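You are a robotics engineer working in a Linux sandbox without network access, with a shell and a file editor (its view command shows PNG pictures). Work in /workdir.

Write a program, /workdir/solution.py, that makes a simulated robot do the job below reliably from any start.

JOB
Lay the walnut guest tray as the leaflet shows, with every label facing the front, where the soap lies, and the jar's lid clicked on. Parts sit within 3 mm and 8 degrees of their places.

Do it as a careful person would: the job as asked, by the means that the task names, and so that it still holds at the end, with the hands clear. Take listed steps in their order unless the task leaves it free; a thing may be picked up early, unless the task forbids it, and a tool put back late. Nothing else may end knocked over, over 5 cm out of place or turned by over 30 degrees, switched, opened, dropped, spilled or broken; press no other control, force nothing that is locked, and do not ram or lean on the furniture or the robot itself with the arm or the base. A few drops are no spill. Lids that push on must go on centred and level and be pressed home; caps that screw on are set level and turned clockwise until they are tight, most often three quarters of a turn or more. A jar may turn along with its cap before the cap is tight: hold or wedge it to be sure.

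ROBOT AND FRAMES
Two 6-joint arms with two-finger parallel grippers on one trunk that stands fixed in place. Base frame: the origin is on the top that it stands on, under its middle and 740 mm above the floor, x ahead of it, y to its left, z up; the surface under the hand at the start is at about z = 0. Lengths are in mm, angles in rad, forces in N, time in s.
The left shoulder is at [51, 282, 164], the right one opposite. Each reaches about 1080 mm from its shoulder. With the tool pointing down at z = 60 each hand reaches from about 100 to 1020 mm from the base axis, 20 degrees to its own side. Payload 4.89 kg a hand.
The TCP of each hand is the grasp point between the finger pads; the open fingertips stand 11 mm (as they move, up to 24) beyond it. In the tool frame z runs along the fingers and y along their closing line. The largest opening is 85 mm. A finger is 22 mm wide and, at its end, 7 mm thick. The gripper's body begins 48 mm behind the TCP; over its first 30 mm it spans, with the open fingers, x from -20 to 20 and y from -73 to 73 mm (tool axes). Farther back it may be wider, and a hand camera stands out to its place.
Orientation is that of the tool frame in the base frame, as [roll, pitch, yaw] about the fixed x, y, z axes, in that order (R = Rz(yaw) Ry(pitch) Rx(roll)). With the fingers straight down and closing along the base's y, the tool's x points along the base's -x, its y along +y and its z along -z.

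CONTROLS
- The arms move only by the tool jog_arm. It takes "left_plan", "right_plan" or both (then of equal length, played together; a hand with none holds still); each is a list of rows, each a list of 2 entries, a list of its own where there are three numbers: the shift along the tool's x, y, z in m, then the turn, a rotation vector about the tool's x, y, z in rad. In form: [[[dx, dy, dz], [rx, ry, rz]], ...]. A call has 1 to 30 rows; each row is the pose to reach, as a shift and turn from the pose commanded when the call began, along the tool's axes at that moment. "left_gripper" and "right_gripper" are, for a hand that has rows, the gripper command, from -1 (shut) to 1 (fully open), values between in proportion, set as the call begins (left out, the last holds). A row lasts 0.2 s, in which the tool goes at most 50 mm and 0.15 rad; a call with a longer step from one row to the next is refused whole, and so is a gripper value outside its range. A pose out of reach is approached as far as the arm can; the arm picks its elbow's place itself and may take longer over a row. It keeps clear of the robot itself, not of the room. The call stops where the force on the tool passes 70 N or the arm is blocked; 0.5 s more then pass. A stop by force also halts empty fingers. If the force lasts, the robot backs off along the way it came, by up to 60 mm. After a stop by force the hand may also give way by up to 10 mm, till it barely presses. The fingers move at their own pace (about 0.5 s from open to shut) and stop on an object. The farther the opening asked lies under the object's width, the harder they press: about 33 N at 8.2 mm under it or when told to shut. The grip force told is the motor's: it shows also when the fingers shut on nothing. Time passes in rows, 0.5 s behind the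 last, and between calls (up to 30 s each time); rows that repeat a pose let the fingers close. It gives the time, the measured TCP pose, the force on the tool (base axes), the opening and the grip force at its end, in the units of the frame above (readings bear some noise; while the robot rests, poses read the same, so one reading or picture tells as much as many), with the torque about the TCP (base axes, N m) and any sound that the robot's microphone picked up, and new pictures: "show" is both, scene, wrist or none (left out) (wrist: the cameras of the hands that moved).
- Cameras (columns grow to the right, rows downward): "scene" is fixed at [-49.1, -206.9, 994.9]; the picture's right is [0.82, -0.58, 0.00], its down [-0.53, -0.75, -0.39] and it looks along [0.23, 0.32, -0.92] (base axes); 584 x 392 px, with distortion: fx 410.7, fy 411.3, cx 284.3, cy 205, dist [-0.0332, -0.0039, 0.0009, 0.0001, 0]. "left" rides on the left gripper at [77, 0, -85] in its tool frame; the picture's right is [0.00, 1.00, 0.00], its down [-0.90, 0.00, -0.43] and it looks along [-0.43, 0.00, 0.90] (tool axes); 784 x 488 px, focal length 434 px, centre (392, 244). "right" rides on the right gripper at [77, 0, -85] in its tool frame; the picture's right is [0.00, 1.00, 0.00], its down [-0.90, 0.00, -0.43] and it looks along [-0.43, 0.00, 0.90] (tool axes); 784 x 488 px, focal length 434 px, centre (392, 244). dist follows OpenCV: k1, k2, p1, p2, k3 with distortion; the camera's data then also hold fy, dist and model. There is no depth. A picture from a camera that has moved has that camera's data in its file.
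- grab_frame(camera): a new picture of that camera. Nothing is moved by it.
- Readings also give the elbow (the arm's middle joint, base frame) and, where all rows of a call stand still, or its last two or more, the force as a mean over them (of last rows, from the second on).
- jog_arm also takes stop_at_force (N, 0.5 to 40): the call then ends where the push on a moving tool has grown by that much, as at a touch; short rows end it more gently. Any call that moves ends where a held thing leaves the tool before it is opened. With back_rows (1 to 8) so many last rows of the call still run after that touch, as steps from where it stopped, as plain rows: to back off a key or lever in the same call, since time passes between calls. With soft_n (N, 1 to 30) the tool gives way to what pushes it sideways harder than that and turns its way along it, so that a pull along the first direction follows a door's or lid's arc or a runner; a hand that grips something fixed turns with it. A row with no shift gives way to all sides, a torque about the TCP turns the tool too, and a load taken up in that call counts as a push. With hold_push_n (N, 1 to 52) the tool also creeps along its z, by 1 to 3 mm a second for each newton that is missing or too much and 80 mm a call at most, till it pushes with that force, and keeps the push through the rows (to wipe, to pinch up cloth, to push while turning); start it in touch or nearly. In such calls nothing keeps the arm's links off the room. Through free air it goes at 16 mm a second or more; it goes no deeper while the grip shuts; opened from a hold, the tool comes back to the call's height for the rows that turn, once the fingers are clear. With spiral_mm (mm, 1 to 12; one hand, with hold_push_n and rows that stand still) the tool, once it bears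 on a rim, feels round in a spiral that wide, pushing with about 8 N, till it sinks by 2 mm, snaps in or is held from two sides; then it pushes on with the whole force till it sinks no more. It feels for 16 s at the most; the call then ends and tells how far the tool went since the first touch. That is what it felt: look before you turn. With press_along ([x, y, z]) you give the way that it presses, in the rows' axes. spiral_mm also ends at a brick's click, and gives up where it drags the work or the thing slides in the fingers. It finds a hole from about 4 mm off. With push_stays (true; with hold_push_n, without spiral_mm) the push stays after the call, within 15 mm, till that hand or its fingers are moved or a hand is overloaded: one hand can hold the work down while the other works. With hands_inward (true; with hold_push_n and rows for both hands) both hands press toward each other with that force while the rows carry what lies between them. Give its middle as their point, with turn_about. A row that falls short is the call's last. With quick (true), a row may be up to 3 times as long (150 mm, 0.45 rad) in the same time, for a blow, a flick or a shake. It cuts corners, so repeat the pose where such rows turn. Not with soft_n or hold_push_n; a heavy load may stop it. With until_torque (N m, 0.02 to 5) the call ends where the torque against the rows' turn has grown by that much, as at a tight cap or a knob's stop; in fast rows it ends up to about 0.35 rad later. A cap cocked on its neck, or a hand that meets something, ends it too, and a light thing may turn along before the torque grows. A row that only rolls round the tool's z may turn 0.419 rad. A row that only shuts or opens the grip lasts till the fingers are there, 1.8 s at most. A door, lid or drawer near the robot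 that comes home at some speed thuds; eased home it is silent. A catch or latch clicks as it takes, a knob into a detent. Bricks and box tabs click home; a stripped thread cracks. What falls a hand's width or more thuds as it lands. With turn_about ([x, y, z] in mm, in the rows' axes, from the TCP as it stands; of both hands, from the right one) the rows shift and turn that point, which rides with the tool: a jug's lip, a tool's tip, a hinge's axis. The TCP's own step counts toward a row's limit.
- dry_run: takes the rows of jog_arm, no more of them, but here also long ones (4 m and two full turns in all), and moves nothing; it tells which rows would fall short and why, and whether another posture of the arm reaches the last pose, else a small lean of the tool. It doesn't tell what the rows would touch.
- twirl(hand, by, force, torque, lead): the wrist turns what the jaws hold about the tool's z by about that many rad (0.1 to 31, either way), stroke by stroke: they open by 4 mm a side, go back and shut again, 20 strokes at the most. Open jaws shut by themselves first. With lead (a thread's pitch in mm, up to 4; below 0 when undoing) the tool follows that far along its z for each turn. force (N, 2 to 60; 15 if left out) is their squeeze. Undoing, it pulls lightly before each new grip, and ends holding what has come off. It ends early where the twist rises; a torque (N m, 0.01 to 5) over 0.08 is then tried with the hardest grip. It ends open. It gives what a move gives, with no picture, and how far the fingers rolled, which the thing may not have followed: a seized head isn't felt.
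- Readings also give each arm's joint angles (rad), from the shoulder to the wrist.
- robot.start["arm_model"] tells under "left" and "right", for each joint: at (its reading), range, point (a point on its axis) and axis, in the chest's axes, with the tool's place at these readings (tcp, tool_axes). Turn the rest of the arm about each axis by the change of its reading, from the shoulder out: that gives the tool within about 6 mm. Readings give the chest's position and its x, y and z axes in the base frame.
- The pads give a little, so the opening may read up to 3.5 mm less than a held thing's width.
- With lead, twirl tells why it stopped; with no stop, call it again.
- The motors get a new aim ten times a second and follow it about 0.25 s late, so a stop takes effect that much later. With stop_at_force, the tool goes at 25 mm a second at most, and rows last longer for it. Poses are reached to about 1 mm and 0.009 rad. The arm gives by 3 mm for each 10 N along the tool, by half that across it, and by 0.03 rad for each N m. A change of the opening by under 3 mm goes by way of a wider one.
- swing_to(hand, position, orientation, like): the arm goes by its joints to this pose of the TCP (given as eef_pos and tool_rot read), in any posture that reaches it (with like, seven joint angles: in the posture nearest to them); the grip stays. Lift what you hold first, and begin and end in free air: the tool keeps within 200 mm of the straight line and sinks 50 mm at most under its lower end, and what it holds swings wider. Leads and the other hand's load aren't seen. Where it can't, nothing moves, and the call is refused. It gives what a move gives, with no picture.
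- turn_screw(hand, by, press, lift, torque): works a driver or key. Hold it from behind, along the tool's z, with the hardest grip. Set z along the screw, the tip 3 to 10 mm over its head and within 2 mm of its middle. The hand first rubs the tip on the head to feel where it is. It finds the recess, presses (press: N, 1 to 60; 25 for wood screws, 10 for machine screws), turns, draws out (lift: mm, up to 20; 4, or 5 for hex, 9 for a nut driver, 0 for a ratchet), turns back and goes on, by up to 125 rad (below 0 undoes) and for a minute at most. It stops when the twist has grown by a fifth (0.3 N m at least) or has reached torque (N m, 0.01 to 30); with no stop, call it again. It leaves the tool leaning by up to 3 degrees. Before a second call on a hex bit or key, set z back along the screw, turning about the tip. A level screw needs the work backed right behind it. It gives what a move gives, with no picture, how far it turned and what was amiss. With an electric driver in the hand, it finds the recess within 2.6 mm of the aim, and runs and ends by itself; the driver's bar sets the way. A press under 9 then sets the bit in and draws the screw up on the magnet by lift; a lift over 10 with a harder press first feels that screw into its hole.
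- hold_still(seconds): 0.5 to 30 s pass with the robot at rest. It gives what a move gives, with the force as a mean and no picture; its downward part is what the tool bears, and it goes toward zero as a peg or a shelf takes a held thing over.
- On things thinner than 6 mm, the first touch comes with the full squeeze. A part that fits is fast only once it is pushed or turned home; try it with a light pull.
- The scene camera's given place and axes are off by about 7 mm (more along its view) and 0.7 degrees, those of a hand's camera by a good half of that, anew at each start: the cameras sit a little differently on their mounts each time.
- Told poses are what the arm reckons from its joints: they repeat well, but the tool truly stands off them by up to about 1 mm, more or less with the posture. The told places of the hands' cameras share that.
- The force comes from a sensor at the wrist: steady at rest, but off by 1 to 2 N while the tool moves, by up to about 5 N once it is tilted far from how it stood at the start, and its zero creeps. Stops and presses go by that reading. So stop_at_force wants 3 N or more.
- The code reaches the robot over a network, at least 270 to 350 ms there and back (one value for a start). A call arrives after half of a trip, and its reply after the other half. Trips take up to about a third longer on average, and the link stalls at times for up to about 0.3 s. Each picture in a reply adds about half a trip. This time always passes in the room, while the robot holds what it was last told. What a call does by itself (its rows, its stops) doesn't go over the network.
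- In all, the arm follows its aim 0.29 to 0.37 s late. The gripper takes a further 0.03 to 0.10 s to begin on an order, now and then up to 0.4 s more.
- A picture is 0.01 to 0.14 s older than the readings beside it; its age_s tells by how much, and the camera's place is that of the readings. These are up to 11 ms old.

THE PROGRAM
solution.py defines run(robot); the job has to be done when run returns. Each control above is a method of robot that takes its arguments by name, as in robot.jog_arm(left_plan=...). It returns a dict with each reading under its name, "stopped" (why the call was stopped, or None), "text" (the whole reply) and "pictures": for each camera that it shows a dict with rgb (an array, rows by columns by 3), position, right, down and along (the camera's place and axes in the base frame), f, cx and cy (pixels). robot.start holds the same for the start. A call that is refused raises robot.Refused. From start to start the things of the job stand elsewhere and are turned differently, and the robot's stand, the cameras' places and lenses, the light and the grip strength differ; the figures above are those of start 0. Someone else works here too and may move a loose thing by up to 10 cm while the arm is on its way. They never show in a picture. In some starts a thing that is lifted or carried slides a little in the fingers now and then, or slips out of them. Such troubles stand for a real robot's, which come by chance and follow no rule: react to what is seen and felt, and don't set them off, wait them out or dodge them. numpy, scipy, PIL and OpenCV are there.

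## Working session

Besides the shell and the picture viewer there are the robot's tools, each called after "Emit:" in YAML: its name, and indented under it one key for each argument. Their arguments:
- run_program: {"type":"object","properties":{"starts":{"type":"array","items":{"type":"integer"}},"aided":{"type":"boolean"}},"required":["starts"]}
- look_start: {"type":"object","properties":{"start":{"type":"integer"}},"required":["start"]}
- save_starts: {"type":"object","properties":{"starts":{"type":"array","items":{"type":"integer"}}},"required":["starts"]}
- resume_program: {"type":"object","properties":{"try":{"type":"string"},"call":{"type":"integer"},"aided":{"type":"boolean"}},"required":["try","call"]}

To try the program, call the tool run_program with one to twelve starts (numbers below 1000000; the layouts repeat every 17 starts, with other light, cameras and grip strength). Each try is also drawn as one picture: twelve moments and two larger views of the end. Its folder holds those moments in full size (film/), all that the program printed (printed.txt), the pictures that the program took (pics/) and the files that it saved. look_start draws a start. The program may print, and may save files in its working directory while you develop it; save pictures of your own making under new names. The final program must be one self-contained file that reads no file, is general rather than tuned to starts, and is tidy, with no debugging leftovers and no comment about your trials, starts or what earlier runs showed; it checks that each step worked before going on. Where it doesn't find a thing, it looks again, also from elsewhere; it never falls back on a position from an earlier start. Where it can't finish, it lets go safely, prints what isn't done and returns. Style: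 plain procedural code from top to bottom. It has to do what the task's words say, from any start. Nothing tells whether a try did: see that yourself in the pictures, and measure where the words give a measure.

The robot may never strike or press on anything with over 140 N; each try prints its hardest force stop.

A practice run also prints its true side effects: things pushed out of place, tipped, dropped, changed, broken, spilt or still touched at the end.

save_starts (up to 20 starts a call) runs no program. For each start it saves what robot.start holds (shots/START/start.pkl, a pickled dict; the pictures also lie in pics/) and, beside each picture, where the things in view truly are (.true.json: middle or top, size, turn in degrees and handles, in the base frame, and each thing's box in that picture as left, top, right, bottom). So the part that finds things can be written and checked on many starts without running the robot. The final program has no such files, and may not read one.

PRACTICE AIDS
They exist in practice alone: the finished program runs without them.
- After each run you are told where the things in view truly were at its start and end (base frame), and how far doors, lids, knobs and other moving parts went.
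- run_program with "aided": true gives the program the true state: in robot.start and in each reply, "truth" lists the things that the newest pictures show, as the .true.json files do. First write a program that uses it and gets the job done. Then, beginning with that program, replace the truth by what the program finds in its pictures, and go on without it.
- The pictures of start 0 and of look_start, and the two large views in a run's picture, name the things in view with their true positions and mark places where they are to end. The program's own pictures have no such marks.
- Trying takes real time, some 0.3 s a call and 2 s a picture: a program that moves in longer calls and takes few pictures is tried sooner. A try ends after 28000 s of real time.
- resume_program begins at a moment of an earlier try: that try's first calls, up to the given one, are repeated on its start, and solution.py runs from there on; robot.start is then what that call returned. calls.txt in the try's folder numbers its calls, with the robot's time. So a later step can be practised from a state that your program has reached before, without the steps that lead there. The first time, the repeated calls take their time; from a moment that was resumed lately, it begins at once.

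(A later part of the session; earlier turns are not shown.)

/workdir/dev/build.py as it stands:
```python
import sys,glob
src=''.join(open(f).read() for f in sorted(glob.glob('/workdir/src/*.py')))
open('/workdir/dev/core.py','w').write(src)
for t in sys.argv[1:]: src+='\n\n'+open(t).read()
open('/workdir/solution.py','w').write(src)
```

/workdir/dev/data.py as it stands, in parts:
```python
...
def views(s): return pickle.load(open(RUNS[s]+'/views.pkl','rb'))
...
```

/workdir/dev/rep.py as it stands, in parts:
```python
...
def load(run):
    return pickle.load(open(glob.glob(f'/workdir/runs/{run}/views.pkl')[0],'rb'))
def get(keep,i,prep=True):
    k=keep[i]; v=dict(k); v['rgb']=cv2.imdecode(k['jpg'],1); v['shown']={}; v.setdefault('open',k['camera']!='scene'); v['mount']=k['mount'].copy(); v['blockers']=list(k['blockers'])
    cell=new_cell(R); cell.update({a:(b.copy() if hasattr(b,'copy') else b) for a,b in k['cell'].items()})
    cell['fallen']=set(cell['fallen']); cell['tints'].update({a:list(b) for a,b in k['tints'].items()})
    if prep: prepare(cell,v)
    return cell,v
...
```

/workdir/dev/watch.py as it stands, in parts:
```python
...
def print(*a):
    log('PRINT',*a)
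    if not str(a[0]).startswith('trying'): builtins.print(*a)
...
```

```bash
cd /workdir; grep -n -B14 -A14 "hand met something" runs/040_start407/log.txt | cut -c1-250; echo; grep -n -B12 -A16 "no clear way to the place" runs/040_start413/log.txt | cut -c1-200; sed -n 244,258p runs/040_start413/calls.txt | tr '\n' ';'; grep -h "  ! " runs/040*/log.txt | cut -d'[' -f2- | sed 's/[0-9.]\+/N/g' | cut -c1-150 | sort | uniq -c | sort -rn | head -20
```

```text
116- plan_move soap -> ('soap', 'right', 2.36, 'tilt', 0.3, array([345., 200.,   0.])) | call 249 clock 617.3 cpu 2
117-      view 53  r ['examine'] soja
118-      view 54  r ['examine'] susolija
119- examine soap right ->  | call 261 clock 663.7 cpu 4
120- plan_move soap -> ('soap', 'right', 2.38, 'tilt', 0.3, array([345., 200.,   0.])) | call 261 clock 663.7 cpu 2
121-      view 55  r ['take'] so
122-      view 56  r ['take'] so
123- take ->  | call 276 clock 699.2 cpu 1
124-      view 57  r ['set_down'] so held[ 0.4 -0.  -0.3]
125-      view 58  r ['set_down'] so
126- set_down right -> True | call 285 clock 719.0 cpu 1
127- plan_move soap -> ('soap', 'left', 1.15, 'tilt', 0.0, '') | call 285 clock 719.0 cpu 0
128-      view 59  l ['take'] so
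129-      view 60  l ['take'] so
130:PRINT trying again: the left hand met something
131- recover ->  | call 296 clock 752.8 cpu 0
132- plan_move soap -> ('soap', 'left', 1.15, 'tilt', 0.0, '') | call 296 clock 752.8 cpu 0
133-      view 61  l ['take'] soli MOVED soap[-67.  -5.  -0.]
134-PRINT trying again: the soap has been moved
135- recover ->  | call 300 clock 762.4 cpu 0
136- plan_move soap -> ('soap', 'left', 1.52, 'tilt', 0.0, '') | call 300 clock 762.4 cpu 0
137-      view 62  l ['examine'] susoja
138-      view 63  l ['examine'] solija
139- examine soap left ->  | call 308 clock 784.6 cpu 3
140- plan_move soap -> ('soap', 'left', 1.52, 'tilt', 0.0, '') | call 308 clock 784.6 cpu 0
141-      view 64  l ['take'] susolija
142-      view 65  l ['take'] so
143- take ->  | call 322 clock 814.0 cpu 1
144-      view 66  l ['put_in_place'] sotr held[-0.  -0.1  4.3]

92-      view 45  l ['put_in_place'] sh held[ 0.   0.  -0.1]
93- put_in_place left ->  | call 223 clock 517.0 cpu 1
94-      view 46  l [] 
95- confirm ->  | call 225 clock 518.3 cpu 0
96- plan_move soap -> ('soap', 'right', 1.34, 'tilt', 0.3, '') | call 225 clock 518.3 cpu 0
97-      view 47  r ['examine'] susoja
98-      view 48  r ['examine'] susoja
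99- examine soap right ->  | call 234 clock 544.5 cpu 3
100- plan_move soap -> ('soap', 'right', 1.33, 'tilt', 0.3, '') | call 234 clock 544.5 cpu 0
101-      view 49  r ['take'] susoja
102-      view 50  r ['take'] susoja
103- take ->  | call 248 clock 573.4 cpu 1
104:PRINT trying again: there is no clear way to the place of the soap
105-      view 51  r ['set_down'] sosuli held[0.7 0.4 2. ]
106-      view 52  r ['set_down'] susoli
107-  set_down right -> True | call 257 clock 591.6 cpu 1
108- recover ->  | call 257 clock 591.6 cpu 1
109- plan_move soap -> ('soap', 'left', 1.15, 'tilt', 0.0, '') | call 257 clock 591.6 cpu 1
110-      view 53  l ['take'] so
111-      view 54  l ['take'] so
112- take ->  | call 271 clock 622.5 cpu 1
113-      view 55  l ['put_in_place'] sotr held[-0.5  0.   3.6]
114-      view 56  l ['put_in_place'] so held[ 0.3  0.1 -0.9]
115- put_in_place left ->  | call 285 clock 649.0 cpu 0
116-      view 57  l [] 
117- confirm ->  | call 287 clock 650.3 cpu 0
118- plan_move jar -> ('jar', 'right', 0.76, 'tilt', 0.0, '') | call 287 clock 650.3 cpu 3
119-      view 58  r ['examine'] sulija
120-      view 59  r ['examine'] trsulija
244 566.7 s jog_arm;245 568.0 s jog_arm;246 569.3 s jog_arm;247 571.5 s jog_arm;248 573.4 s jog_arm;249 577.4 s jog_arm;250 578.7 s hold_still;251 579.0 s grab_frame;252 584.5 s jog_arm;253 586.6 s jog_arm;254 588.5 s jog_arm;255 590.2 s jog_arm;256 591.6 s hold_still;257 591.9 s grab_frame;258 597.6 s jog_arm;     12 'heard: snap']
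      2 'the right tool went since the first touch: [-N, N, -N]', 'stopped in row N (right hand): it sank and bears again, or is held from two sides; the comm
      2 'stopped in row N (right hand): the held thing left the tool; the commanded pose is now the measured one']
      2 'heard: thud', 'stopped in row N (right hand): the held thing left the tool; the commanded pose is now the measured one']
      1 'the right tool went since the first touch: [-N, -N, -N]']
      1 'the right tool went since the first touch: [-N, -N, -N]', 'stopped in row N (right hand): it sank and bears again, or is held from two sides; the com
      1 'the left tool went since the first touch: [N, -N, -N]', 'stopped in row N (left hand): it sank and bears again, or is held from two sides; the comman
      1 'the left tool went since the first touch: [-N, N, -N]']
      1 'the left tool went since the first touch: [-N, -N, -N]', 'stopped in row N (left hand): it sank and bears again, or is held from two sides; the comma
      1 'stopped in row N (left hand): the held thing left the tool; the commanded pose is now the measured one']
```

```bash
cd /workdir; cat tmp/v1.py | head -20; python - <<'E'
import pickle
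V=pickle.load(open('/workdir/runs/040_start407/views.pkl','rb'))
for i in (58,59,60,61):
    v=V[i]; print(i,v['call'],v['tool'][:3,3].round(),[ (t['centre'],t['yaw'],t['tilt']) for t in v['truth'] if 'soap' in t['name']], v['cell']['poses'].get('soap')[:3,3].round(1))
E
sed -n 286,300p runs/040_start407/calls.txt | tr '\n' ';'; python tmp/v1.py 040_start407 "[59,60,61]" 600
```

```text
import sys; sys.path.insert(0,'/workdir/dev')
from rep import *
keep=load(sys.argv[1]); imgs=[]
for i in eval(sys.argv[2]):
    cell,v=get(keep,i,False)
    img=draw(v,{n:f for n,f in cell['poses'].items() if n!='leaflet'})
    for h,x in cell['held'].items():
        if x and h==v['camera']: img=draw(v,{x[0]:v['tool']@x[1]},img,(0,255,0))
    w=int(sys.argv[3]) if len(sys.argv)>3 else 640
    imgs.append(text(cv2.resize(img,(w,w*488//784),interpolation=cv2.INTER_AREA),f"{i} {v['camera']} {keep[i]['stack'][-1:]}"))
    if len(sys.argv)>4: print(i,[(NAMES.get(t['name']),np.round(t['centre'],1).tolist(),t['yaw'],t['tilt']) for t in v['truth'] if NAMES.get(t['name']) in sys.argv[4].split(',')])
sheet(imgs,1280//w)
58 285 [341. 200. 141.] [([345.0, 200.0, 15.0], 180.0, 0)] [345. 200.   0.]
59 291 [347. 200. 154.] [([345.0, 200.0, 15.0], 180.0, 0)] [345.7 200.5   0. ]
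60 294 [346. 201.  83.] [([345.0, 200.0, 15.0], 180.0, 0)] [345.4 200.7   0. ]
61 300 [346. 201. 154.] [([279.0, 195.0, 15.0], 180.0, 0)] [345.5 200.5   0. ]
286 725.6 s jog_arm;287 730.8 s jog_arm;288 735.5 s jog_arm;289 740.0 s jog_arm;290 741.4 s hold_still;291 741.8 s grab_frame;292 746.1 s jog_arm;293 747.4 s hold_still;294 747.8 s grab_frame;295 751.0 s jog_arm;296 752.8 s jog_arm;297 757.2 s jog_arm;298 761.0 s jog_arm;299 762.4 s hold_still;300 762.8 s grab_frame;
```

View /workdir/tmp/a.png

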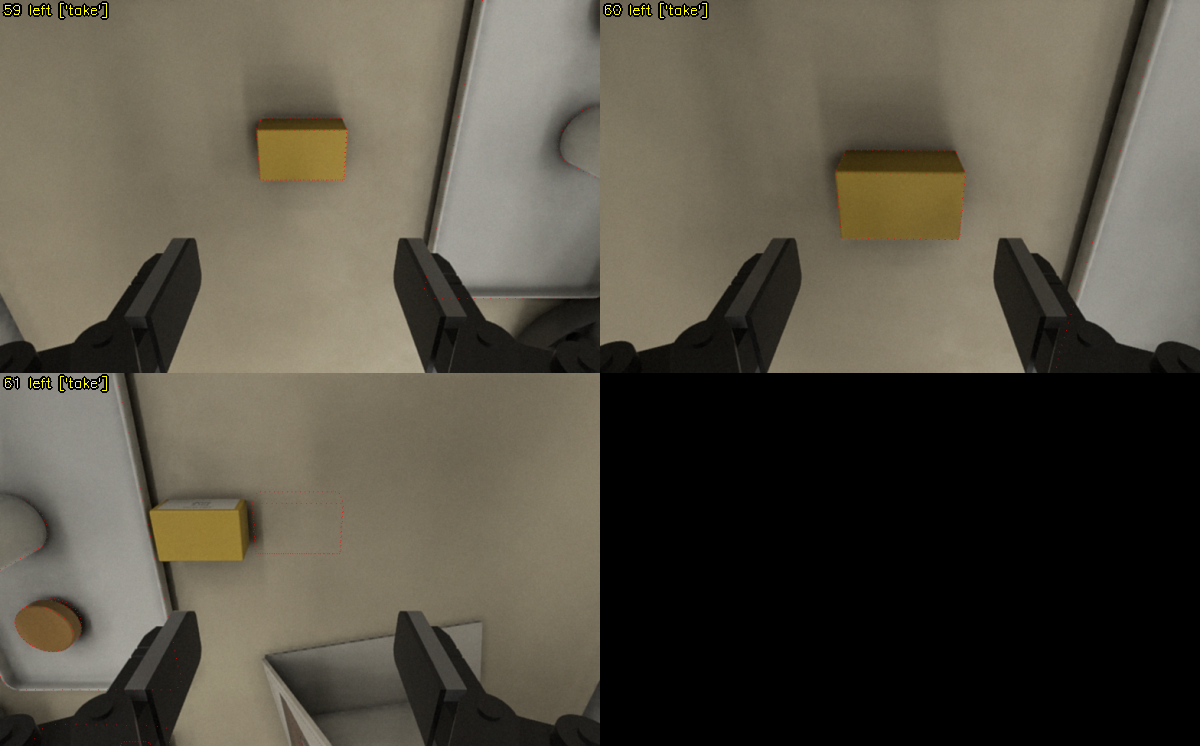

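```bash
cd /workdir; python dev/build.py; cat src/*.py | cmp - solution.py && echo clean; grep -c "truth\|pickle\|LOG" solution.py; md5sum solution.py; python - <<'E'
import ast,re
src=open('/workdir/solution.py').read(); t=ast.parse(src)
names=[n.name for n in t.body if isinstance(n,(ast.FunctionDef,ast.ClassDef))]
for n in t.body:
    if isinstance(n,ast.Assign):
        names+=[x.id for tt in n.targets for x in ast.walk(tt) if isinstance(x,ast.Name)]
print('unused',[n for n in names if len(re.findall(r'\b%s\b'%n,src))<2 and n!='run'])
E
sed -n '/^def depth_within/,/^def rise/p' solution.py
```

```text
clean
0
bb2516281f56dbfdcfa5496124f5bcad  solution.py
unused []
def depth_within(points, spots):
    """How far points lie inside the outline round these spots, as seen from above."""
    hull = cv2.convexHull(np.array(spots, np.float32))
    return np.array([cv2.pointPolygonTest(hull, (float(x), float(y)), True) for x, y, _ in points])


def go(cell, hand, goal, opening=None):
    """Take an arm to a posture, if a way keeps clear of all that is known; a load stays low over the counter if it can."""
    other = other_hand(hand)
    room, other_joints = room_of(cell), joints_now(cell, other)
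    if cell["held"][other]:
        room += [(*shape[:3], 20) for shape in solids_of(cell["held"][other][0], tool_now(cell, other) @ cell["held"][other][1])]
    width, load = max(opening or 0, opening_now(cell, hand)), load_now(cell, hand)
    start = joints_now(cell, hand)
    ends = links(hand, [start, goal])[0][:, :3, 3]

    def gaps(joints):
        places = links(hand, joints)[0][:, :3, 3]
        strayed = np.maximum(places[:, 2] - ends[:, 2].max(), -2 * depth_within(places, [*cell["stood"], *ends[:, :2]]))
        return np.minimum(clearance(hand, joints, width, room, load, cell["floor"], other_joints), leeway - strayed)

    for leeway in (np.inf,) if load is None else CARRY_LEEWAYS:
        path = route(hand, start, goal, swing_range(cell, hand), gaps, cell["trails"][hand])
        if path:
            break
    else:
        return False
    cell["trails"][hand] += path[:-1]
    tools = rows_along(hand, path, 0.7 if cell["held"][hand] else 1.0)
    for part in np.array_split(tools, -(-len(tools) // CALL_ROWS)):
        origin = tool_now(cell, hand)
        reply = jog(cell, hand, line(origin, part[0]) + list(part[1:]), opening)
        if reply["stopped"] or re.search(hand + "[a-z ]* leant on", reply["text"]):
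            back_off(cell, hand, np.array([origin, *part]))
            return False
        if np.linalg.norm(tool_now(cell, hand)[:3, 3] - part[-1][:3, 3]) > 12:
            return False
    return True


def stand_upright(cell, hand):
    return go(cell, hand, np.r_[joints_now(cell, hand)[0], UPRIGHT[1:]])


def give_way(cell, hand, aside):
    """Take an arm with its load, on the level, out of the other's way to a posture."""
    other, tool, now = other_hand(hand), tool_now(cell, hand), joints_now(cell, hand)
    spots = pose(np.array(list(itertools.product(range(100, 350, 50), range(-250, 300, 50), [tool[2, 3] + 10]))))
    tools = spots[:, None] @ pose(yaw=np.arange(8) * np.pi / 4) @ pose(-tool[:3, 3]) @ tool
    joints, clear = postures(hand, tools, swing_range(cell, hand))
    clear &= clearance(hand, joints, opening_now(cell, hand), room_of(cell), load_now(cell, hand)) > TRAVEL_GAP
    passing = arm_balls(other, between(joints_now(cell, other), aside, 40.0), FULL_OPENING)
    goals = (goal for goal in sorted(joints[clear], key=lambda goal: length_of([now, goal]))
             if gap_between_arms(other, passing, goal).min() > 3 * TRAVEL_GAP)
    return any(go(cell, hand, goal) for goal in itertools.islice(goals, 3))


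def stand_by(cell, hand, goals, opening):
    """The postures in which the other arm leaves room for these postures, with that room, the best first."""
    other = other_hand(hand)
    now = joints_now(cell, other)
    turns = np.unique(np.clip(np.r_[now[0], np.arange(-2.4, 2.0, 0.4)], *swing_range(cell, other)))
    options = np.array([(turn, *posture[1:]) for turn in turns for posture in (UPRIGHT, LEANING_BACK)])
    options = options[clearance(other, options, FULL_OPENING, ENVELOPE) > 3]
    balls, rated = arm_balls(hand, goals, opening), []
    for option in sorted(options, key=lambda option: length_of([now, option])):
        rated.append((min(gap_between_arms(hand, balls, option).min(), 30), option))
        if rated[-1][0] == 30:
            break
    return sorted((entry for entry in rated if entry[0] > 4), key=lambda entry: -entry[0])


def make_room(cell, hand, aside):
    """Take the other arm to a posture; if this one is in its way, it gives way first."""
    other = other_hand(hand)
    return (np.abs(aside - joints_now(cell, other)).max() < 0.05 or go(cell, other, aside)
            or (cell["held"][hand] and give_way(cell, hand, aside) and go(cell, other, aside))
            or (stand_upright(cell, hand) and go(cell, other, aside)))


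def travel(cell, hand, tools, opening=None):
    """Take the tool to the first of these poses, with the other arm out of the way of them all, if that can be done."""
    goals, reachable = postures(hand, tools, swing_range(cell, hand))
    return reachable.all() and any(make_room(cell, hand, aside) and go(cell, hand, goals[0], opening)
                                   for _, aside in stand_by(cell, hand, goals, opening or opening_now(cell, hand))[:2])


def rise(cell, hand):
```

Emit:
run_program:
  starts: [500,501,502,503,504,505,506,507,508,509,510,511]
  aided: false

```text
start 500: the program ran to its end; ended at 827 s after 369 calls; force stops 0; side effects: none; picture: runs/041_start500/film.png
truly, at the start (base frame, mm): walnut guest tray middle [178.0, -223.0, 11.0], turned 141.0 degrees; body lotion bottle middle [59.0, 194.0, 41.0], turned 143.0 degrees; mouth rinse bottle middle [281.0, 51.0, 41.0], turned -62.0 degrees; dental kit carton middle [-26.0, 259.0, 45.0], turned 113.0 degrees; shower cap carton middle [323.0, 225.0, 31.0], turned -5.0 degrees; wrapped face soap middle [143.0, 293.0, 19.0], turned 109.0 degrees; cotton pad jar middle [126.0, 180.0, 27.0], turned -90.0 degrees; bamboo jar lid middle [133.0, 108.0, 13.0], turned -131.0 degrees; guest tray leaflet middle [472.0, -100.0, 133.0], turned -97.0 degrees; white supply tray middle [160.0, 190.0, 7.0], turned -90.0 degrees
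truly, at the end (base frame, mm): walnut guest tray middle [179.0, -224.0, 11.0], turned 141.0 degrees; body lotion bottle middle [236.0, -310.0, 47.0], turned 141.0 degrees; mouth rinse bottle middle [195.0, -276.0, 47.0], turned 141.0 degrees; dental kit carton middle [143.0, -235.0, 51.0], turned 141.0 degrees; shower cap carton middle [89.0, -192.0, 37.0], turned 141.0 degrees; wrapped face soap middle [155.0, -165.0, 21.0], turned 141.0 degrees; cotton pad jar middle [251.0, -247.0, 29.0], turned -6.0 degrees; bamboo jar lid middle [251.0, -247.0, 54.0], turned -121.0 degrees
The guest tray is laid.

start 501: the program ran to its end; ended at 937 s after 389 calls; force stops 0; side effects: none; picture: runs/041_start501/film.png
truly, at the start (base frame, mm): walnut guest tray middle [143.0, -151.0, 11.0], turned -96.0 degrees; body lotion bottle middle [-35.0, 142.0, 41.0], turned -158.0 degrees; mouth rinse bottle middle [270.0, -51.0, 41.0], turned -22.0 degrees; dental kit carton middle [249.0, 136.0, 45.0], turned 10.0 degrees; shower cap carton middle [359.0, 211.0, 31.0], turned 105.0 degrees; wrapped face soap middle [105.0, 262.0, 19.0], turned -89.0 degrees; cotton pad jar middle [109.0, 157.0, 27.0], turned -89.0 degrees; bamboo jar lid middle [111.0, 67.0, 13.0], turned -89.0 degrees; guest tray leaflet middle [461.0, -105.0, 133.0], turned -82.0 degrees
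truly, at the end (base frame, mm): walnut guest tray middle [142.0, -149.0, 11.0], turned -97.0 degrees; body lotion bottle middle [185.0, -54.0, 47.0], turned -97.0 degrees; mouth rinse bottle middle [178.0, -107.0, 47.0], turned -97.0 degrees; dental kit carton middle [171.0, -172.0, 51.0], turned -97.0 degrees; shower cap carton middle [163.0, -241.0, 37.0], turned -97.0 degrees; wrapped face soap middle [105.0, -200.0, 21.0], turned -97.0 degrees; cotton pad jar middle [123.0, -76.0, 29.0], turned 83.0 degrees; bamboo jar lid middle [123.0, -76.0, 54.0], turned -170.0 degrees
trying again: the soap has been moved
The guest tray is laid.

start 502: the program ran to its end; ended at 867 s after 387 calls; force stops 0; side effects: none; picture: runs/041_start502/film.png
truly, at the start (base frame, mm): walnut guest tray middle [205.0, -193.0, 11.0], turned -10.0 degrees; body lotion bottle middle [380.0, 258.0, 41.0], turned 142.0 degrees; mouth rinse bottle middle [209.0, 215.0, 45.0], turned 166.0 degrees; dental kit carton middle [50.0, 173.0, 45.0], turned 112.0 degrees; shower cap carton middle [181.0, -38.0, 31.0], turned -117.0 degrees; wrapped face soap middle [136.0, 282.0, 19.0], turned -92.0 degrees; cotton pad jar middle [134.0, 177.0, 27.0], turned -92.0 degrees; bamboo jar lid middle [140.0, 103.0, 13.0], turned 94.0 degrees; guest tray leaflet middle [509.0, -53.0, 133.0], turned -89.0 degrees
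truly, at the end (base frame, mm): walnut guest tray middle [204.0, -193.0, 11.0], turned -10.0 degrees; body lotion bottle middle [113.0, -147.0, 47.0], turned -10.0 degrees; mouth rinse bottle middle [165.0, -156.0, 47.0], turned -10.0 degrees; dental kit carton middle [229.0, -166.0, 51.0], turned -10.0 degrees; shower cap carton middle [298.0, -177.0, 37.0], turned -10.0 degrees; wrapped face soap middle [253.0, -233.0, 21.0], turned -10.0 degrees; cotton pad jar middle [129.0, -209.0, 29.0], turned 174.0 degrees; bamboo jar lid middle [129.0, -209.0, 55.0], turned -163.0 degrees
trying again: the lid slipped out of the fingers
The guest tray is laid.

start 503: the program ran to its end; ended at 855 s after 356 calls; force stops 0; side effects: none; picture: runs/041_start503/film.png
truly, at the start (base frame, mm): walnut guest tray middle [128.0, -107.0, 11.0], turned -89.0 degrees; body lotion bottle middle [28.0, 127.0, 41.0], turned -35.0 degrees; mouth rinse bottle middle [356.0, 88.0, 41.0], turned 143.0 degrees; dental kit carton middle [-37.0, 108.0, 45.0], turned 49.0 degrees; shower cap carton middle [283.0, -123.0, 31.0], turned 89.0 degrees; wrapped face soap middle [124.0, 285.0, 19.0], turned -90.0 degrees; cotton pad jar middle [109.0, 198.0, 27.0], turned 153.0 degrees; bamboo jar lid middle [126.0, 90.0, 13.0], turned -90.0 degrees; guest tray leaflet middle [497.0, -126.0, 133.0], turned -91.0 degrees
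truly, at the end (base frame, mm): walnut guest tray middle [128.0, -107.0, 11.0], turned -89.0 degrees; body lotion bottle middle [157.0, -8.0, 47.0], turned -88.0 degrees; mouth rinse bottle middle [158.0, -61.0, 47.0], turned -88.0 degrees; dental kit carton middle [159.0, -126.0, 51.0], turned -88.0 degrees; shower cap carton middle [161.0, -196.0, 37.0], turned -88.0 degrees; wrapped face soap middle [98.0, -162.0, 21.0], turned -89.0 degrees; cotton pad jar middle [99.0, -36.0, 29.0], turned -43.0 degrees; bamboo jar lid middle [99.0, -36.0, 54.0], turned -95.0 degrees
trying again: there is too little room beside the rinse
The guest tray is laid.

start 504: the program ran to its end; ended at 1211 s after 503 calls; force stops 0; side effects: none; picture: runs/041_start504/film.png
truly, at the start (base frame, mm): walnut guest tray middle [150.0, -143.0, 11.0], turned -85.0 degrees; body lotion bottle middle [87.0, 98.0, 41.0], turned -6.0 degrees; mouth rinse bottle middle [258.0, -30.0, 41.0], turned 164.0 degrees; dental kit carton middle [-7.0, 298.0, 45.0], turned 38.0 degrees; shower cap carton middle [272.0, 370.0, 31.0], turned 31.0 degrees; wrapped face soap middle [212.0, 243.0, 19.0], turned -88.0 degrees; cotton pad jar middle [217.0, 145.0, 27.0], turned -173.0 degrees; bamboo jar lid middle [212.0, 71.0, 13.0], turned 37.0 degrees; guest tray leaflet middle [478.0, -62.0, 133.0], turned -81.0 degrees
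truly, at the end (base frame, mm): walnut guest tray middle [150.0, -143.0, 11.0], turned -85.0 degrees; body lotion bottle middle [172.0, -42.0, 47.0], turned -86.0 degrees; mouth rinse bottle middle [177.0, -96.0, 47.0], turned -85.0 degrees; dental kit carton middle [183.0, -160.0, 51.0], turned -85.0 degrees; shower cap carton middle [188.0, -231.0, 37.0], turned -85.0 degrees; wrapped face soap middle [125.0, -200.0, 21.0], turned -85.0 degrees; cotton pad jar middle [116.0, -74.0, 29.0], turned 160.0 degrees; bamboo jar lid middle [116.0, -74.0, 54.0], turned 102.0 degrees
trying again: the rinse has slid too far in the fingers
trying again: the rinse slipped out of the fingers
trying again: the rinse slipped out of the fingers
trying again: the rinse slipped out of the fingers
The guest tray is laid.

start 505: the program ran to its end; ended at 791 s after 342 calls; force stops 0; side effects: none; picture: runs/041_start505/film.png
truly, at the start (base frame, mm): walnut guest tray middle [168.0, 119.0, 11.0], turned 84.0 degrees; body lotion bottle middle [90.0, -117.0, 45.0], turned 2.0 degrees; mouth rinse bottle middle [43.0, 164.0, 41.0], turned -16.0 degrees; dental kit carton middle [334.0, -273.0, 45.0], turned -83.0 degrees; shower cap carton middle [-3.0, -211.0, 31.0], turned 0.0 degrees; wrapped face soap middle [176.0, -285.0, 19.0], turned 90.0 degrees; cotton pad jar middle [155.0, -177.0, 27.0], turned 87.0 degrees; bamboo jar lid middle [174.0, -90.0, 13.0], turned 90.0 degrees
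truly, at the end (base frame, mm): walnut guest tray middle [168.0, 116.0, 11.0], turned 83.0 degrees; body lotion bottle middle [125.0, 22.0, 47.0], turned 84.0 degrees; mouth rinse bottle middle [132.0, 75.0, 47.0], turned 83.0 degrees; dental kit carton middle [139.0, 140.0, 51.0], turned 83.0 degrees; shower cap carton middle [147.0, 208.0, 37.0], turned 84.0 degrees; wrapped face soap middle [204.0, 167.0, 21.0], turned 84.0 degrees; cotton pad jar middle [187.0, 43.0, 29.0], turned 169.0 degrees; bamboo jar lid middle [187.0, 43.0, 54.0], turned -79.0 degrees
The guest tray is laid.

start 506: the program ran to its end; ended at 943 s after 412 calls; force stops 0; side effects: none; picture: runs/041_start506/film.png
truly, at the start (base frame, mm): walnut guest tray middle [108.0, -180.0, 11.0], turned -85.0 degrees; body lotion bottle middle [309.0, 302.0, 41.0], turned 177.0 degrees; mouth rinse bottle middle [385.0, 114.0, 41.0], turned -121.0 degrees; dental kit carton middle [15.0, 116.0, 45.0], turned 156.0 degrees; shower cap carton middle [221.0, -136.0, 31.0], turned 107.0 degrees; wrapped face soap middle [124.0, 235.0, 19.0], turned -90.0 degrees; cotton pad jar middle [134.0, 119.0, 27.0], turned -10.0 degrees; bamboo jar lid middle [126.0, 40.0, 13.0], turned -90.0 degrees; guest tray leaflet middle [425.0, -156.0, 133.0], turned -93.0 degrees
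truly, at the end (base frame, mm): walnut guest tray middle [108.0, -178.0, 11.0], turned -85.0 degrees; body lotion bottle middle [129.0, -78.0, 47.0], turned -84.0 degrees; mouth rinse bottle middle [135.0, -130.0, 47.0], turned -85.0 degrees; dental kit carton middle [141.0, -195.0, 51.0], turned -85.0 degrees; shower cap carton middle [147.0, -265.0, 37.0], turned -85.0 degrees; wrapped face soap middle [82.0, -236.0, 21.0], turned -85.0 degrees; cotton pad jar middle [73.0, -111.0, 29.0], turned -30.0 degrees; bamboo jar lid middle [73.0, -111.0, 54.0], turned -86.0 degrees
trying again: the rinse slipped out of the fingers
The guest tray is laid.

start 507: the program ran to its end; ended at 939 s after 382 calls; force stops 0; side effects: none; picture: runs/041_start507/film.png
truly, at the start (base frame, mm): walnut guest tray middle [150.0, -167.0, 11.0], turned -85.0 degrees; body lotion bottle middle [175.0, 234.0, 45.0], turned -160.0 degrees; dental kit carton middle [306.0, 160.0, 45.0], turned -152.0 degrees; shower cap carton middle [36.0, 116.0, 31.0], turned 1.0 degrees; wrapped face soap middle [124.0, 269.0, 19.0], turned -88.0 degrees; cotton pad jar middle [126.0, 149.0, 27.0], turned 110.0 degrees; bamboo jar lid middle [116.0, 66.0, 13.0], turned -17.0 degrees; guest tray leaflet middle [390.0, -93.0, 133.0], turned -92.0 degrees; white supply tray middle [164.0, 176.0, 7.0], turned -88.0 degrees
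truly, at the end (base frame, mm): walnut guest tray middle [150.0, -166.0, 11.0], turned -86.0 degrees; body lotion bottle middle [173.0, -65.0, 47.0], turned -86.0 degrees; mouth rinse bottle middle [177.0, -118.0, 47.0], turned -86.0 degrees; dental kit carton middle [182.0, -184.0, 51.0], turned -86.0 degrees; shower cap carton middle [188.0, -253.0, 37.0], turned -86.0 degrees; wrapped face soap middle [123.0, -223.0, 21.0], turned -86.0 degrees; cotton pad jar middle [117.0, -98.0, 29.0], turned 93.0 degrees; bamboo jar lid middle [117.0, -98.0, 54.0], turned -44.0 degrees
The guest tray is laid.

start 508: the simulator could not run this start; take another

start 509: the program ran to its end; ended at 885 s after 372 calls; force stops 0; side effects: none; picture: runs/041_start509/film.png
truly, at the start (base frame, mm): walnut guest tray middle [143.0, -154.0, 11.0], turned -92.0 degrees; body lotion bottle middle [372.0, 245.0, 41.0], turned 159.0 degrees; mouth rinse bottle middle [268.0, -123.0, 41.0], turned 121.0 degrees; dental kit carton middle [-34.0, 232.0, 45.0], turned 128.0 degrees; shower cap carton middle [215.0, 378.0, 31.0], turned -135.0 degrees; cotton pad jar middle [138.0, 196.0, 27.0], turned 68.0 degrees; bamboo jar lid middle [143.0, 113.0, 13.0], turned 111.0 degrees; guest tray leaflet middle [447.0, -119.0, 133.0], turned -79.0 degrees
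truly, at the end (base frame, mm): walnut guest tray middle [142.0, -154.0, 11.0], turned -92.0 degrees; body lotion bottle middle [177.0, -58.0, 47.0], turned -92.0 degrees; mouth rinse bottle middle [175.0, -110.0, 47.0], turned -93.0 degrees; dental kit carton middle [172.0, -175.0, 51.0], turned -93.0 degrees; shower cap carton middle [170.0, -246.0, 37.0], turned -92.0 degrees; wrapped face soap middle [109.0, -208.0, 21.0], turned -92.0 degrees; cotton pad jar middle [117.0, -81.0, 29.0], turned -161.0 degrees; bamboo jar lid middle [117.0, -81.0, 54.0], turned 62.0 degrees
The guest tray is laid.

start 510: the program ran to its end; ended at 865 s after 379 calls; force stops 0; side effects: none; picture: runs/041_start510/film.png
truly, at the start (base frame, mm): walnut guest tray middle [152.0, -144.0, 11.0], turned -83.0 degrees; body lotion bottle middle [300.0, 330.0, 41.0], turned 166.0 degrees; mouth rinse bottle middle [315.0, -14.0, 41.0], turned -77.0 degrees; dental kit carton middle [-41.0, 235.0, 45.0], turned -16.0 degrees; shower cap carton middle [285.0, 152.0, 31.0], turned -109.0 degrees; wrapped face soap middle [124.0, 285.0, 19.0], turned -90.0 degrees; cotton pad jar middle [126.0, 180.0, 27.0], turned -90.0 degrees; bamboo jar lid middle [127.0, 74.0, 13.0], turned 79.0 degrees; guest tray leaflet middle [481.0, 20.0, 133.0], turned -92.0 degrees
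truly, at the end (base frame, mm): walnut guest tray middle [152.0, -143.0, 11.0], turned -83.0 degrees; body lotion bottle middle [171.0, -43.0, 47.0], turned -83.0 degrees; mouth rinse bottle middle [177.0, -94.0, 47.0], turned -83.0 degrees; dental kit carton middle [185.0, -159.0, 51.0], turned -82.0 degrees; shower cap carton middle [193.0, -229.0, 37.0], turned -83.0 degrees; wrapped face soap middle [129.0, -202.0, 21.0], turned -83.0 degrees; cotton pad jar middle [116.0, -76.0, 29.0], turned 89.0 degrees; bamboo jar lid middle [115.0, -77.0, 55.0], turned 138.0 degrees
trying again: the jar slipped out of the fingers
The guest tray is laid.

start 511: the program ran to its end; ended at 770 s after 345 calls; force stops 0; side effects: none; picture: runs/041_start511/film.png
truly, at the start (base frame, mm): walnut guest tray middle [132.0, -162.0, 11.0], turned -82.0 degrees; body lotion bottle middle [33.0, 263.0, 41.0], turned 6.0 degrees; mouth rinse bottle middle [293.0, -40.0, 41.0], turned -67.0 degrees; dental kit carton middle [317.0, 41.0, 45.0], turned 129.0 degrees; shower cap carton middle [288.0, 116.0, 31.0], turned 26.0 degrees; wrapped face soap middle [124.0, 285.0, 19.0], turned -90.0 degrees; cotton pad jar middle [126.0, 180.0, 27.0], turned -90.0 degrees; bamboo jar lid middle [126.0, 90.0, 13.0], turned -90.0 degrees; guest tray leaflet middle [486.0, 30.0, 133.0], turned -92.0 degrees
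truly, at the end (base frame, mm): walnut guest tray middle [132.0, -162.0, 11.0], turned -82.0 degrees; body lotion bottle middle [149.0, -60.0, 47.0], turned -83.0 degrees; mouth rinse bottle middle [156.0, -113.0, 47.0], turned -82.0 degrees; dental kit carton middle [165.0, -177.0, 51.0], turned -82.0 degrees; shower cap carton middle [175.0, -246.0, 37.0], turned -82.0 degrees; wrapped face soap middle [109.0, -221.0, 21.0], turned -82.0 degrees; cotton pad jar middle [95.0, -96.0, 29.0], turned 82.0 degrees; bamboo jar lid middle [95.0, -96.0, 55.0], turned 168.0 degrees
The guest tray is laid.
```

```bash
cd /workdir; ls -la runs/041_start508 2>&1 | head; tail -3 runs/041_start508/calls.txt 2>&1
```

```text
ls: cannot access 'runs/041_start508': No such file or directory
tail: cannot open 'runs/041_start508/calls.txt' for reading: No such file or directory
```

Emit:
run_program:
  starts: [512,513,514,515,516,525]
  aided: false

```text
start 512: the program ran to its end; ended at 877 s after 356 calls; force stops 0; side effects: none; picture: runs/042_start512/film.png
truly, at the start (base frame, mm): walnut guest tray middle [191.0, -200.0, 11.0], turned -93.0 degrees; body lotion bottle middle [288.0, 246.0, 41.0], turned 55.0 degrees; mouth rinse bottle middle [212.0, 77.0, 45.0], turned -12.0 degrees; dental kit carton middle [379.0, 384.0, 45.0], turned -52.0 degrees; shower cap carton middle [126.0, 7.0, 31.0], turned 164.0 degrees; wrapped face soap middle [153.0, 267.0, 19.0], turned -102.0 degrees; cotton pad jar middle [134.0, 164.0, 27.0], turned -102.0 degrees; bamboo jar lid middle [101.0, 93.0, 13.0], turned -151.0 degrees; guest tray leaflet middle [491.0, -28.0, 133.0], turned -88.0 degrees
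truly, at the end (base frame, mm): walnut guest tray middle [192.0, -200.0, 11.0], turned -93.0 degrees; body lotion bottle middle [228.0, -103.0, 47.0], turned -93.0 degrees; mouth rinse bottle middle [224.0, -156.0, 47.0], turned -93.0 degrees; dental kit carton middle [221.0, -220.0, 51.0], turned -93.0 degrees; shower cap carton middle [218.0, -290.0, 37.0], turned -93.0 degrees; wrapped face soap middle [159.0, -253.0, 21.0], turned -93.0 degrees; cotton pad jar middle [168.0, -127.0, 29.0], turned 88.0 degrees; bamboo jar lid middle [168.0, -127.0, 54.0], turned -127.0 degrees
The guest tray is laid.

start 513: the program ran to its end; ended at 1406 s after 449 calls; force stops 0; side effects: none; picture: runs/042_start513/film.png
truly, at the start (base frame, mm): walnut guest tray middle [167.0, -161.0, 11.0], turned -92.0 degrees; body lotion bottle middle [-20.0, 264.0, 41.0], turned -84.0 degrees; mouth rinse bottle middle [369.0, 212.0, 41.0], turned 126.0 degrees; dental kit carton middle [211.0, 377.0, 45.0], turned -164.0 degrees; shower cap carton middle [330.0, 334.0, 31.0], turned -89.0 degrees; wrapped face soap middle [141.0, 260.0, 19.0], turned -107.0 degrees; cotton pad jar middle [125.0, 176.0, 27.0], turned -90.0 degrees; bamboo jar lid middle [126.0, 86.0, 13.0], turned -90.0 degrees; guest tray leaflet middle [408.0, -105.0, 133.0], turned -107.0 degrees
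truly, at the end (base frame, mm): walnut guest tray middle [168.0, -160.0, 11.0], turned -93.0 degrees; body lotion bottle middle [204.0, -63.0, 47.0], turned -3.0 degrees; mouth rinse bottle middle [201.0, -116.0, 47.0], turned -93.0 degrees; dental kit carton middle [198.0, -182.0, 51.0], turned -92.0 degrees; shower cap carton middle [195.0, -252.0, 37.0], turned -93.0 degrees; wrapped face soap middle [135.0, -214.0, 21.0], turned -93.0 degrees; cotton pad jar middle [144.0, -89.0, 29.0], turned 87.0 degrees; bamboo jar lid middle [144.0, -89.0, 54.0], turned 71.0 degrees
The guest tray is laid.

start 514: the program ran to its end; ended at 1187 s after 433 calls; force stops 0; side effects: none; picture: runs/042_start514/film.png
truly, at the start (base frame, mm): walnut guest tray middle [135.0, -175.0, 11.0], turned -79.0 degrees; body lotion bottle middle [298.0, 137.0, 41.0], turned 16.0 degrees; mouth rinse bottle middle [301.0, -141.0, 41.0], turned -173.0 degrees; dental kit carton middle [-31.0, 111.0, 45.0], turned -120.0 degrees; shower cap carton middle [282.0, 22.0, 31.0], turned 6.0 degrees; wrapped face soap middle [122.0, 199.0, 19.0], turned -53.0 degrees; cotton pad jar middle [125.0, 103.0, 27.0], turned 0.0 degrees; bamboo jar lid middle [126.0, 40.0, 13.0], turned -90.0 degrees; guest tray leaflet middle [470.0, 25.0, 133.0], turned -81.0 degrees
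truly, at the end (base frame, mm): walnut guest tray middle [133.0, -176.0, 11.0], turned -80.0 degrees; body lotion bottle middle [146.0, -73.0, 47.0], turned -80.0 degrees; mouth rinse bottle middle [156.0, -126.0, 47.0], turned -80.0 degrees; dental kit carton middle [167.0, -189.0, 51.0], turned -80.0 degrees; shower cap carton middle [180.0, -258.0, 37.0], turned -80.0 degrees; wrapped face soap middle [113.0, -234.0, 21.0], turned -80.0 degrees; cotton pad jar middle [93.0, -111.0, 29.0], turned 147.0 degrees; bamboo jar lid middle [93.0, -111.0, 54.0], turned -79.0 degrees
trying again: the rinse slipped out of the fingers
trying again: the rinse slipped out of the fingers
The guest tray is laid.

start 515: the program ran to its end; ended at 954 s after 381 calls; force stops 0; side effects: none; picture: runs/042_start515/film.png
truly, at the start (base frame, mm): walnut guest tray middle [135.0, -121.0, 11.0], turned -97.0 degrees; body lotion bottle middle [283.0, 259.0, 41.0], turned 156.0 degrees; dental kit carton middle [169.0, 97.0, 49.0], turned -112.0 degrees; shower cap carton middle [264.0, 80.0, 31.0], turned 150.0 degrees; wrapped face soap middle [98.0, 249.0, 19.0], turned 37.0 degrees; cotton pad jar middle [110.0, 180.0, 27.0], turned -84.0 degrees; bamboo jar lid middle [105.0, 65.0, 13.0], turned 141.0 degrees; guest tray leaflet middle [496.0, 3.0, 133.0], turned -90.0 degrees
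truly, at the end (base frame, mm): walnut guest tray middle [136.0, -119.0, 11.0], turned -97.0 degrees; body lotion bottle middle [179.0, -25.0, 47.0], turned -97.0 degrees; mouth rinse bottle middle [173.0, -78.0, 47.0], turned -97.0 degrees; dental kit carton middle [165.0, -142.0, 51.0], turned -97.0 degrees; shower cap carton middle [156.0, -211.0, 37.0], turned -97.0 degrees; wrapped face soap middle [99.0, -169.0, 21.0], turned -97.0 degrees; cotton pad jar middle [118.0, -45.0, 29.0], turned -104.0 degrees; bamboo jar lid middle [118.0, -45.0, 54.0], turned 109.0 degrees
trying again: the lid slipped out of the fingers
The guest tray is laid.

start 516: the program ran to its end; ended at 969 s after 375 calls; force stops 0; side effects: none; picture: runs/042_start516/film.png
truly, at the start (base frame, mm): walnut guest tray middle [175.0, -166.0, 11.0], turned -32.0 degrees; body lotion bottle middle [-54.0, 203.0, 41.0], turned -66.0 degrees; mouth rinse bottle middle [371.0, 243.0, 41.0], turned -155.0 degrees; dental kit carton middle [312.0, 160.0, 45.0], turned 19.0 degrees; shower cap carton middle [214.0, 198.0, 35.0], turned 171.0 degrees; cotton pad jar middle [124.0, 167.0, 27.0], turned -94.0 degrees; guest tray leaflet middle [478.0, -81.0, 133.0], turned -98.0 degrees
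truly, at the end (base frame, mm): walnut guest tray middle [174.0, -166.0, 11.0], turned -31.0 degrees; body lotion bottle middle [107.0, -88.0, 47.0], turned -32.0 degrees; mouth rinse bottle middle [152.0, -116.0, 47.0], turned -32.0 degrees; dental kit carton middle [207.0, -150.0, 51.0], turned -31.0 degrees; shower cap carton middle [266.0, -187.0, 37.0], turned -31.0 degrees; wrapped face soap middle [205.0, -221.0, 21.0], turned -31.0 degrees; cotton pad jar middle [99.0, -153.0, 29.0], turned -55.0 degrees; bamboo jar lid middle [99.0, -153.0, 54.0], turned -131.0 degrees
trying again: the lid has been moved
The guest tray is laid.

start 525: the simulator could not run this start; take another
```

Emit:
save_starts:
  starts: [508,525,542]

```text
start 508: the simulator could not run this start; take another
start 525: the simulator could not run this start; take another
shots/542: start.pkl, pics/000_scene.true.json, pics/000_right.true.json, pics/000_left.true.json
```

```bash
cd /workdir; ls runs/042_start513/pics | grep png | head -60 | tr '\n' ' '; echo; awk 'NR<175 && /grab/' runs/042_start513/calls.txt | tr '\n' ';'
```

```text
000_left.png 000_right.png 000_scene.png 006_scene.png 010_right.png 014_right.png 018_right.png 024_right.png 028_right.png 034_right.png 041_left.png 046_scene.png 050_left.png 057_right.png 067_right.png 072_right.png 086_right.png 103_right.png 119_right.png 135_right.png 149_right.png 161_right.png 169_right.png 172_right.png 175_right.png 187_right.png 193_right.png 200_right.png 203_right.png 214_right.png 217_right.png 226_right.png 233_left.png 236_left.png 239_left.png 242_left.png 249_right.png 252_right.png 257_left.png 260_left.png 272_left.png 275_left.png 285_left.png 288_left.png 291_left.png 299_left.png 302_left.png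 311_left.png 315_left.png 320_left.png 323_left.png 326_left.png 337_left.png 340_left.png 350_left.png 353_left.png 357_left.png 361_right.png 364_right.png 375_right.png 
4 22.2 s grab_frame;7 32.0 s grab_frame;10 40.7 s grab_frame;13 48.4 s grab_frame;17 59.8 s grab_frame;20 67.5 s grab_frame;24 78.9 s grab_frame;29 92.0 s grab_frame;33 99.2 s grab_frame;36 109.3 s grab_frame;41 124.0 s grab_frame;48 150.3 s grab_frame;52 161.6 s grab_frame;62 238.6 s grab_frame;75 321.0 s grab_frame;88 396.1 s grab_frame;101 472.0 s grab_frame;113 549.7 s grab_frame;123 602.5 s grab_frame;130 656.7 s grab_frame;133 664.3 s grab_frame;136 670.3 s grab_frame;147 694.2 s grab_frame;153 707.5 s grab_frame;159 734.2 s grab_frame;162 740.3 s grab_frame;172 760.0 s grab_frame;
```

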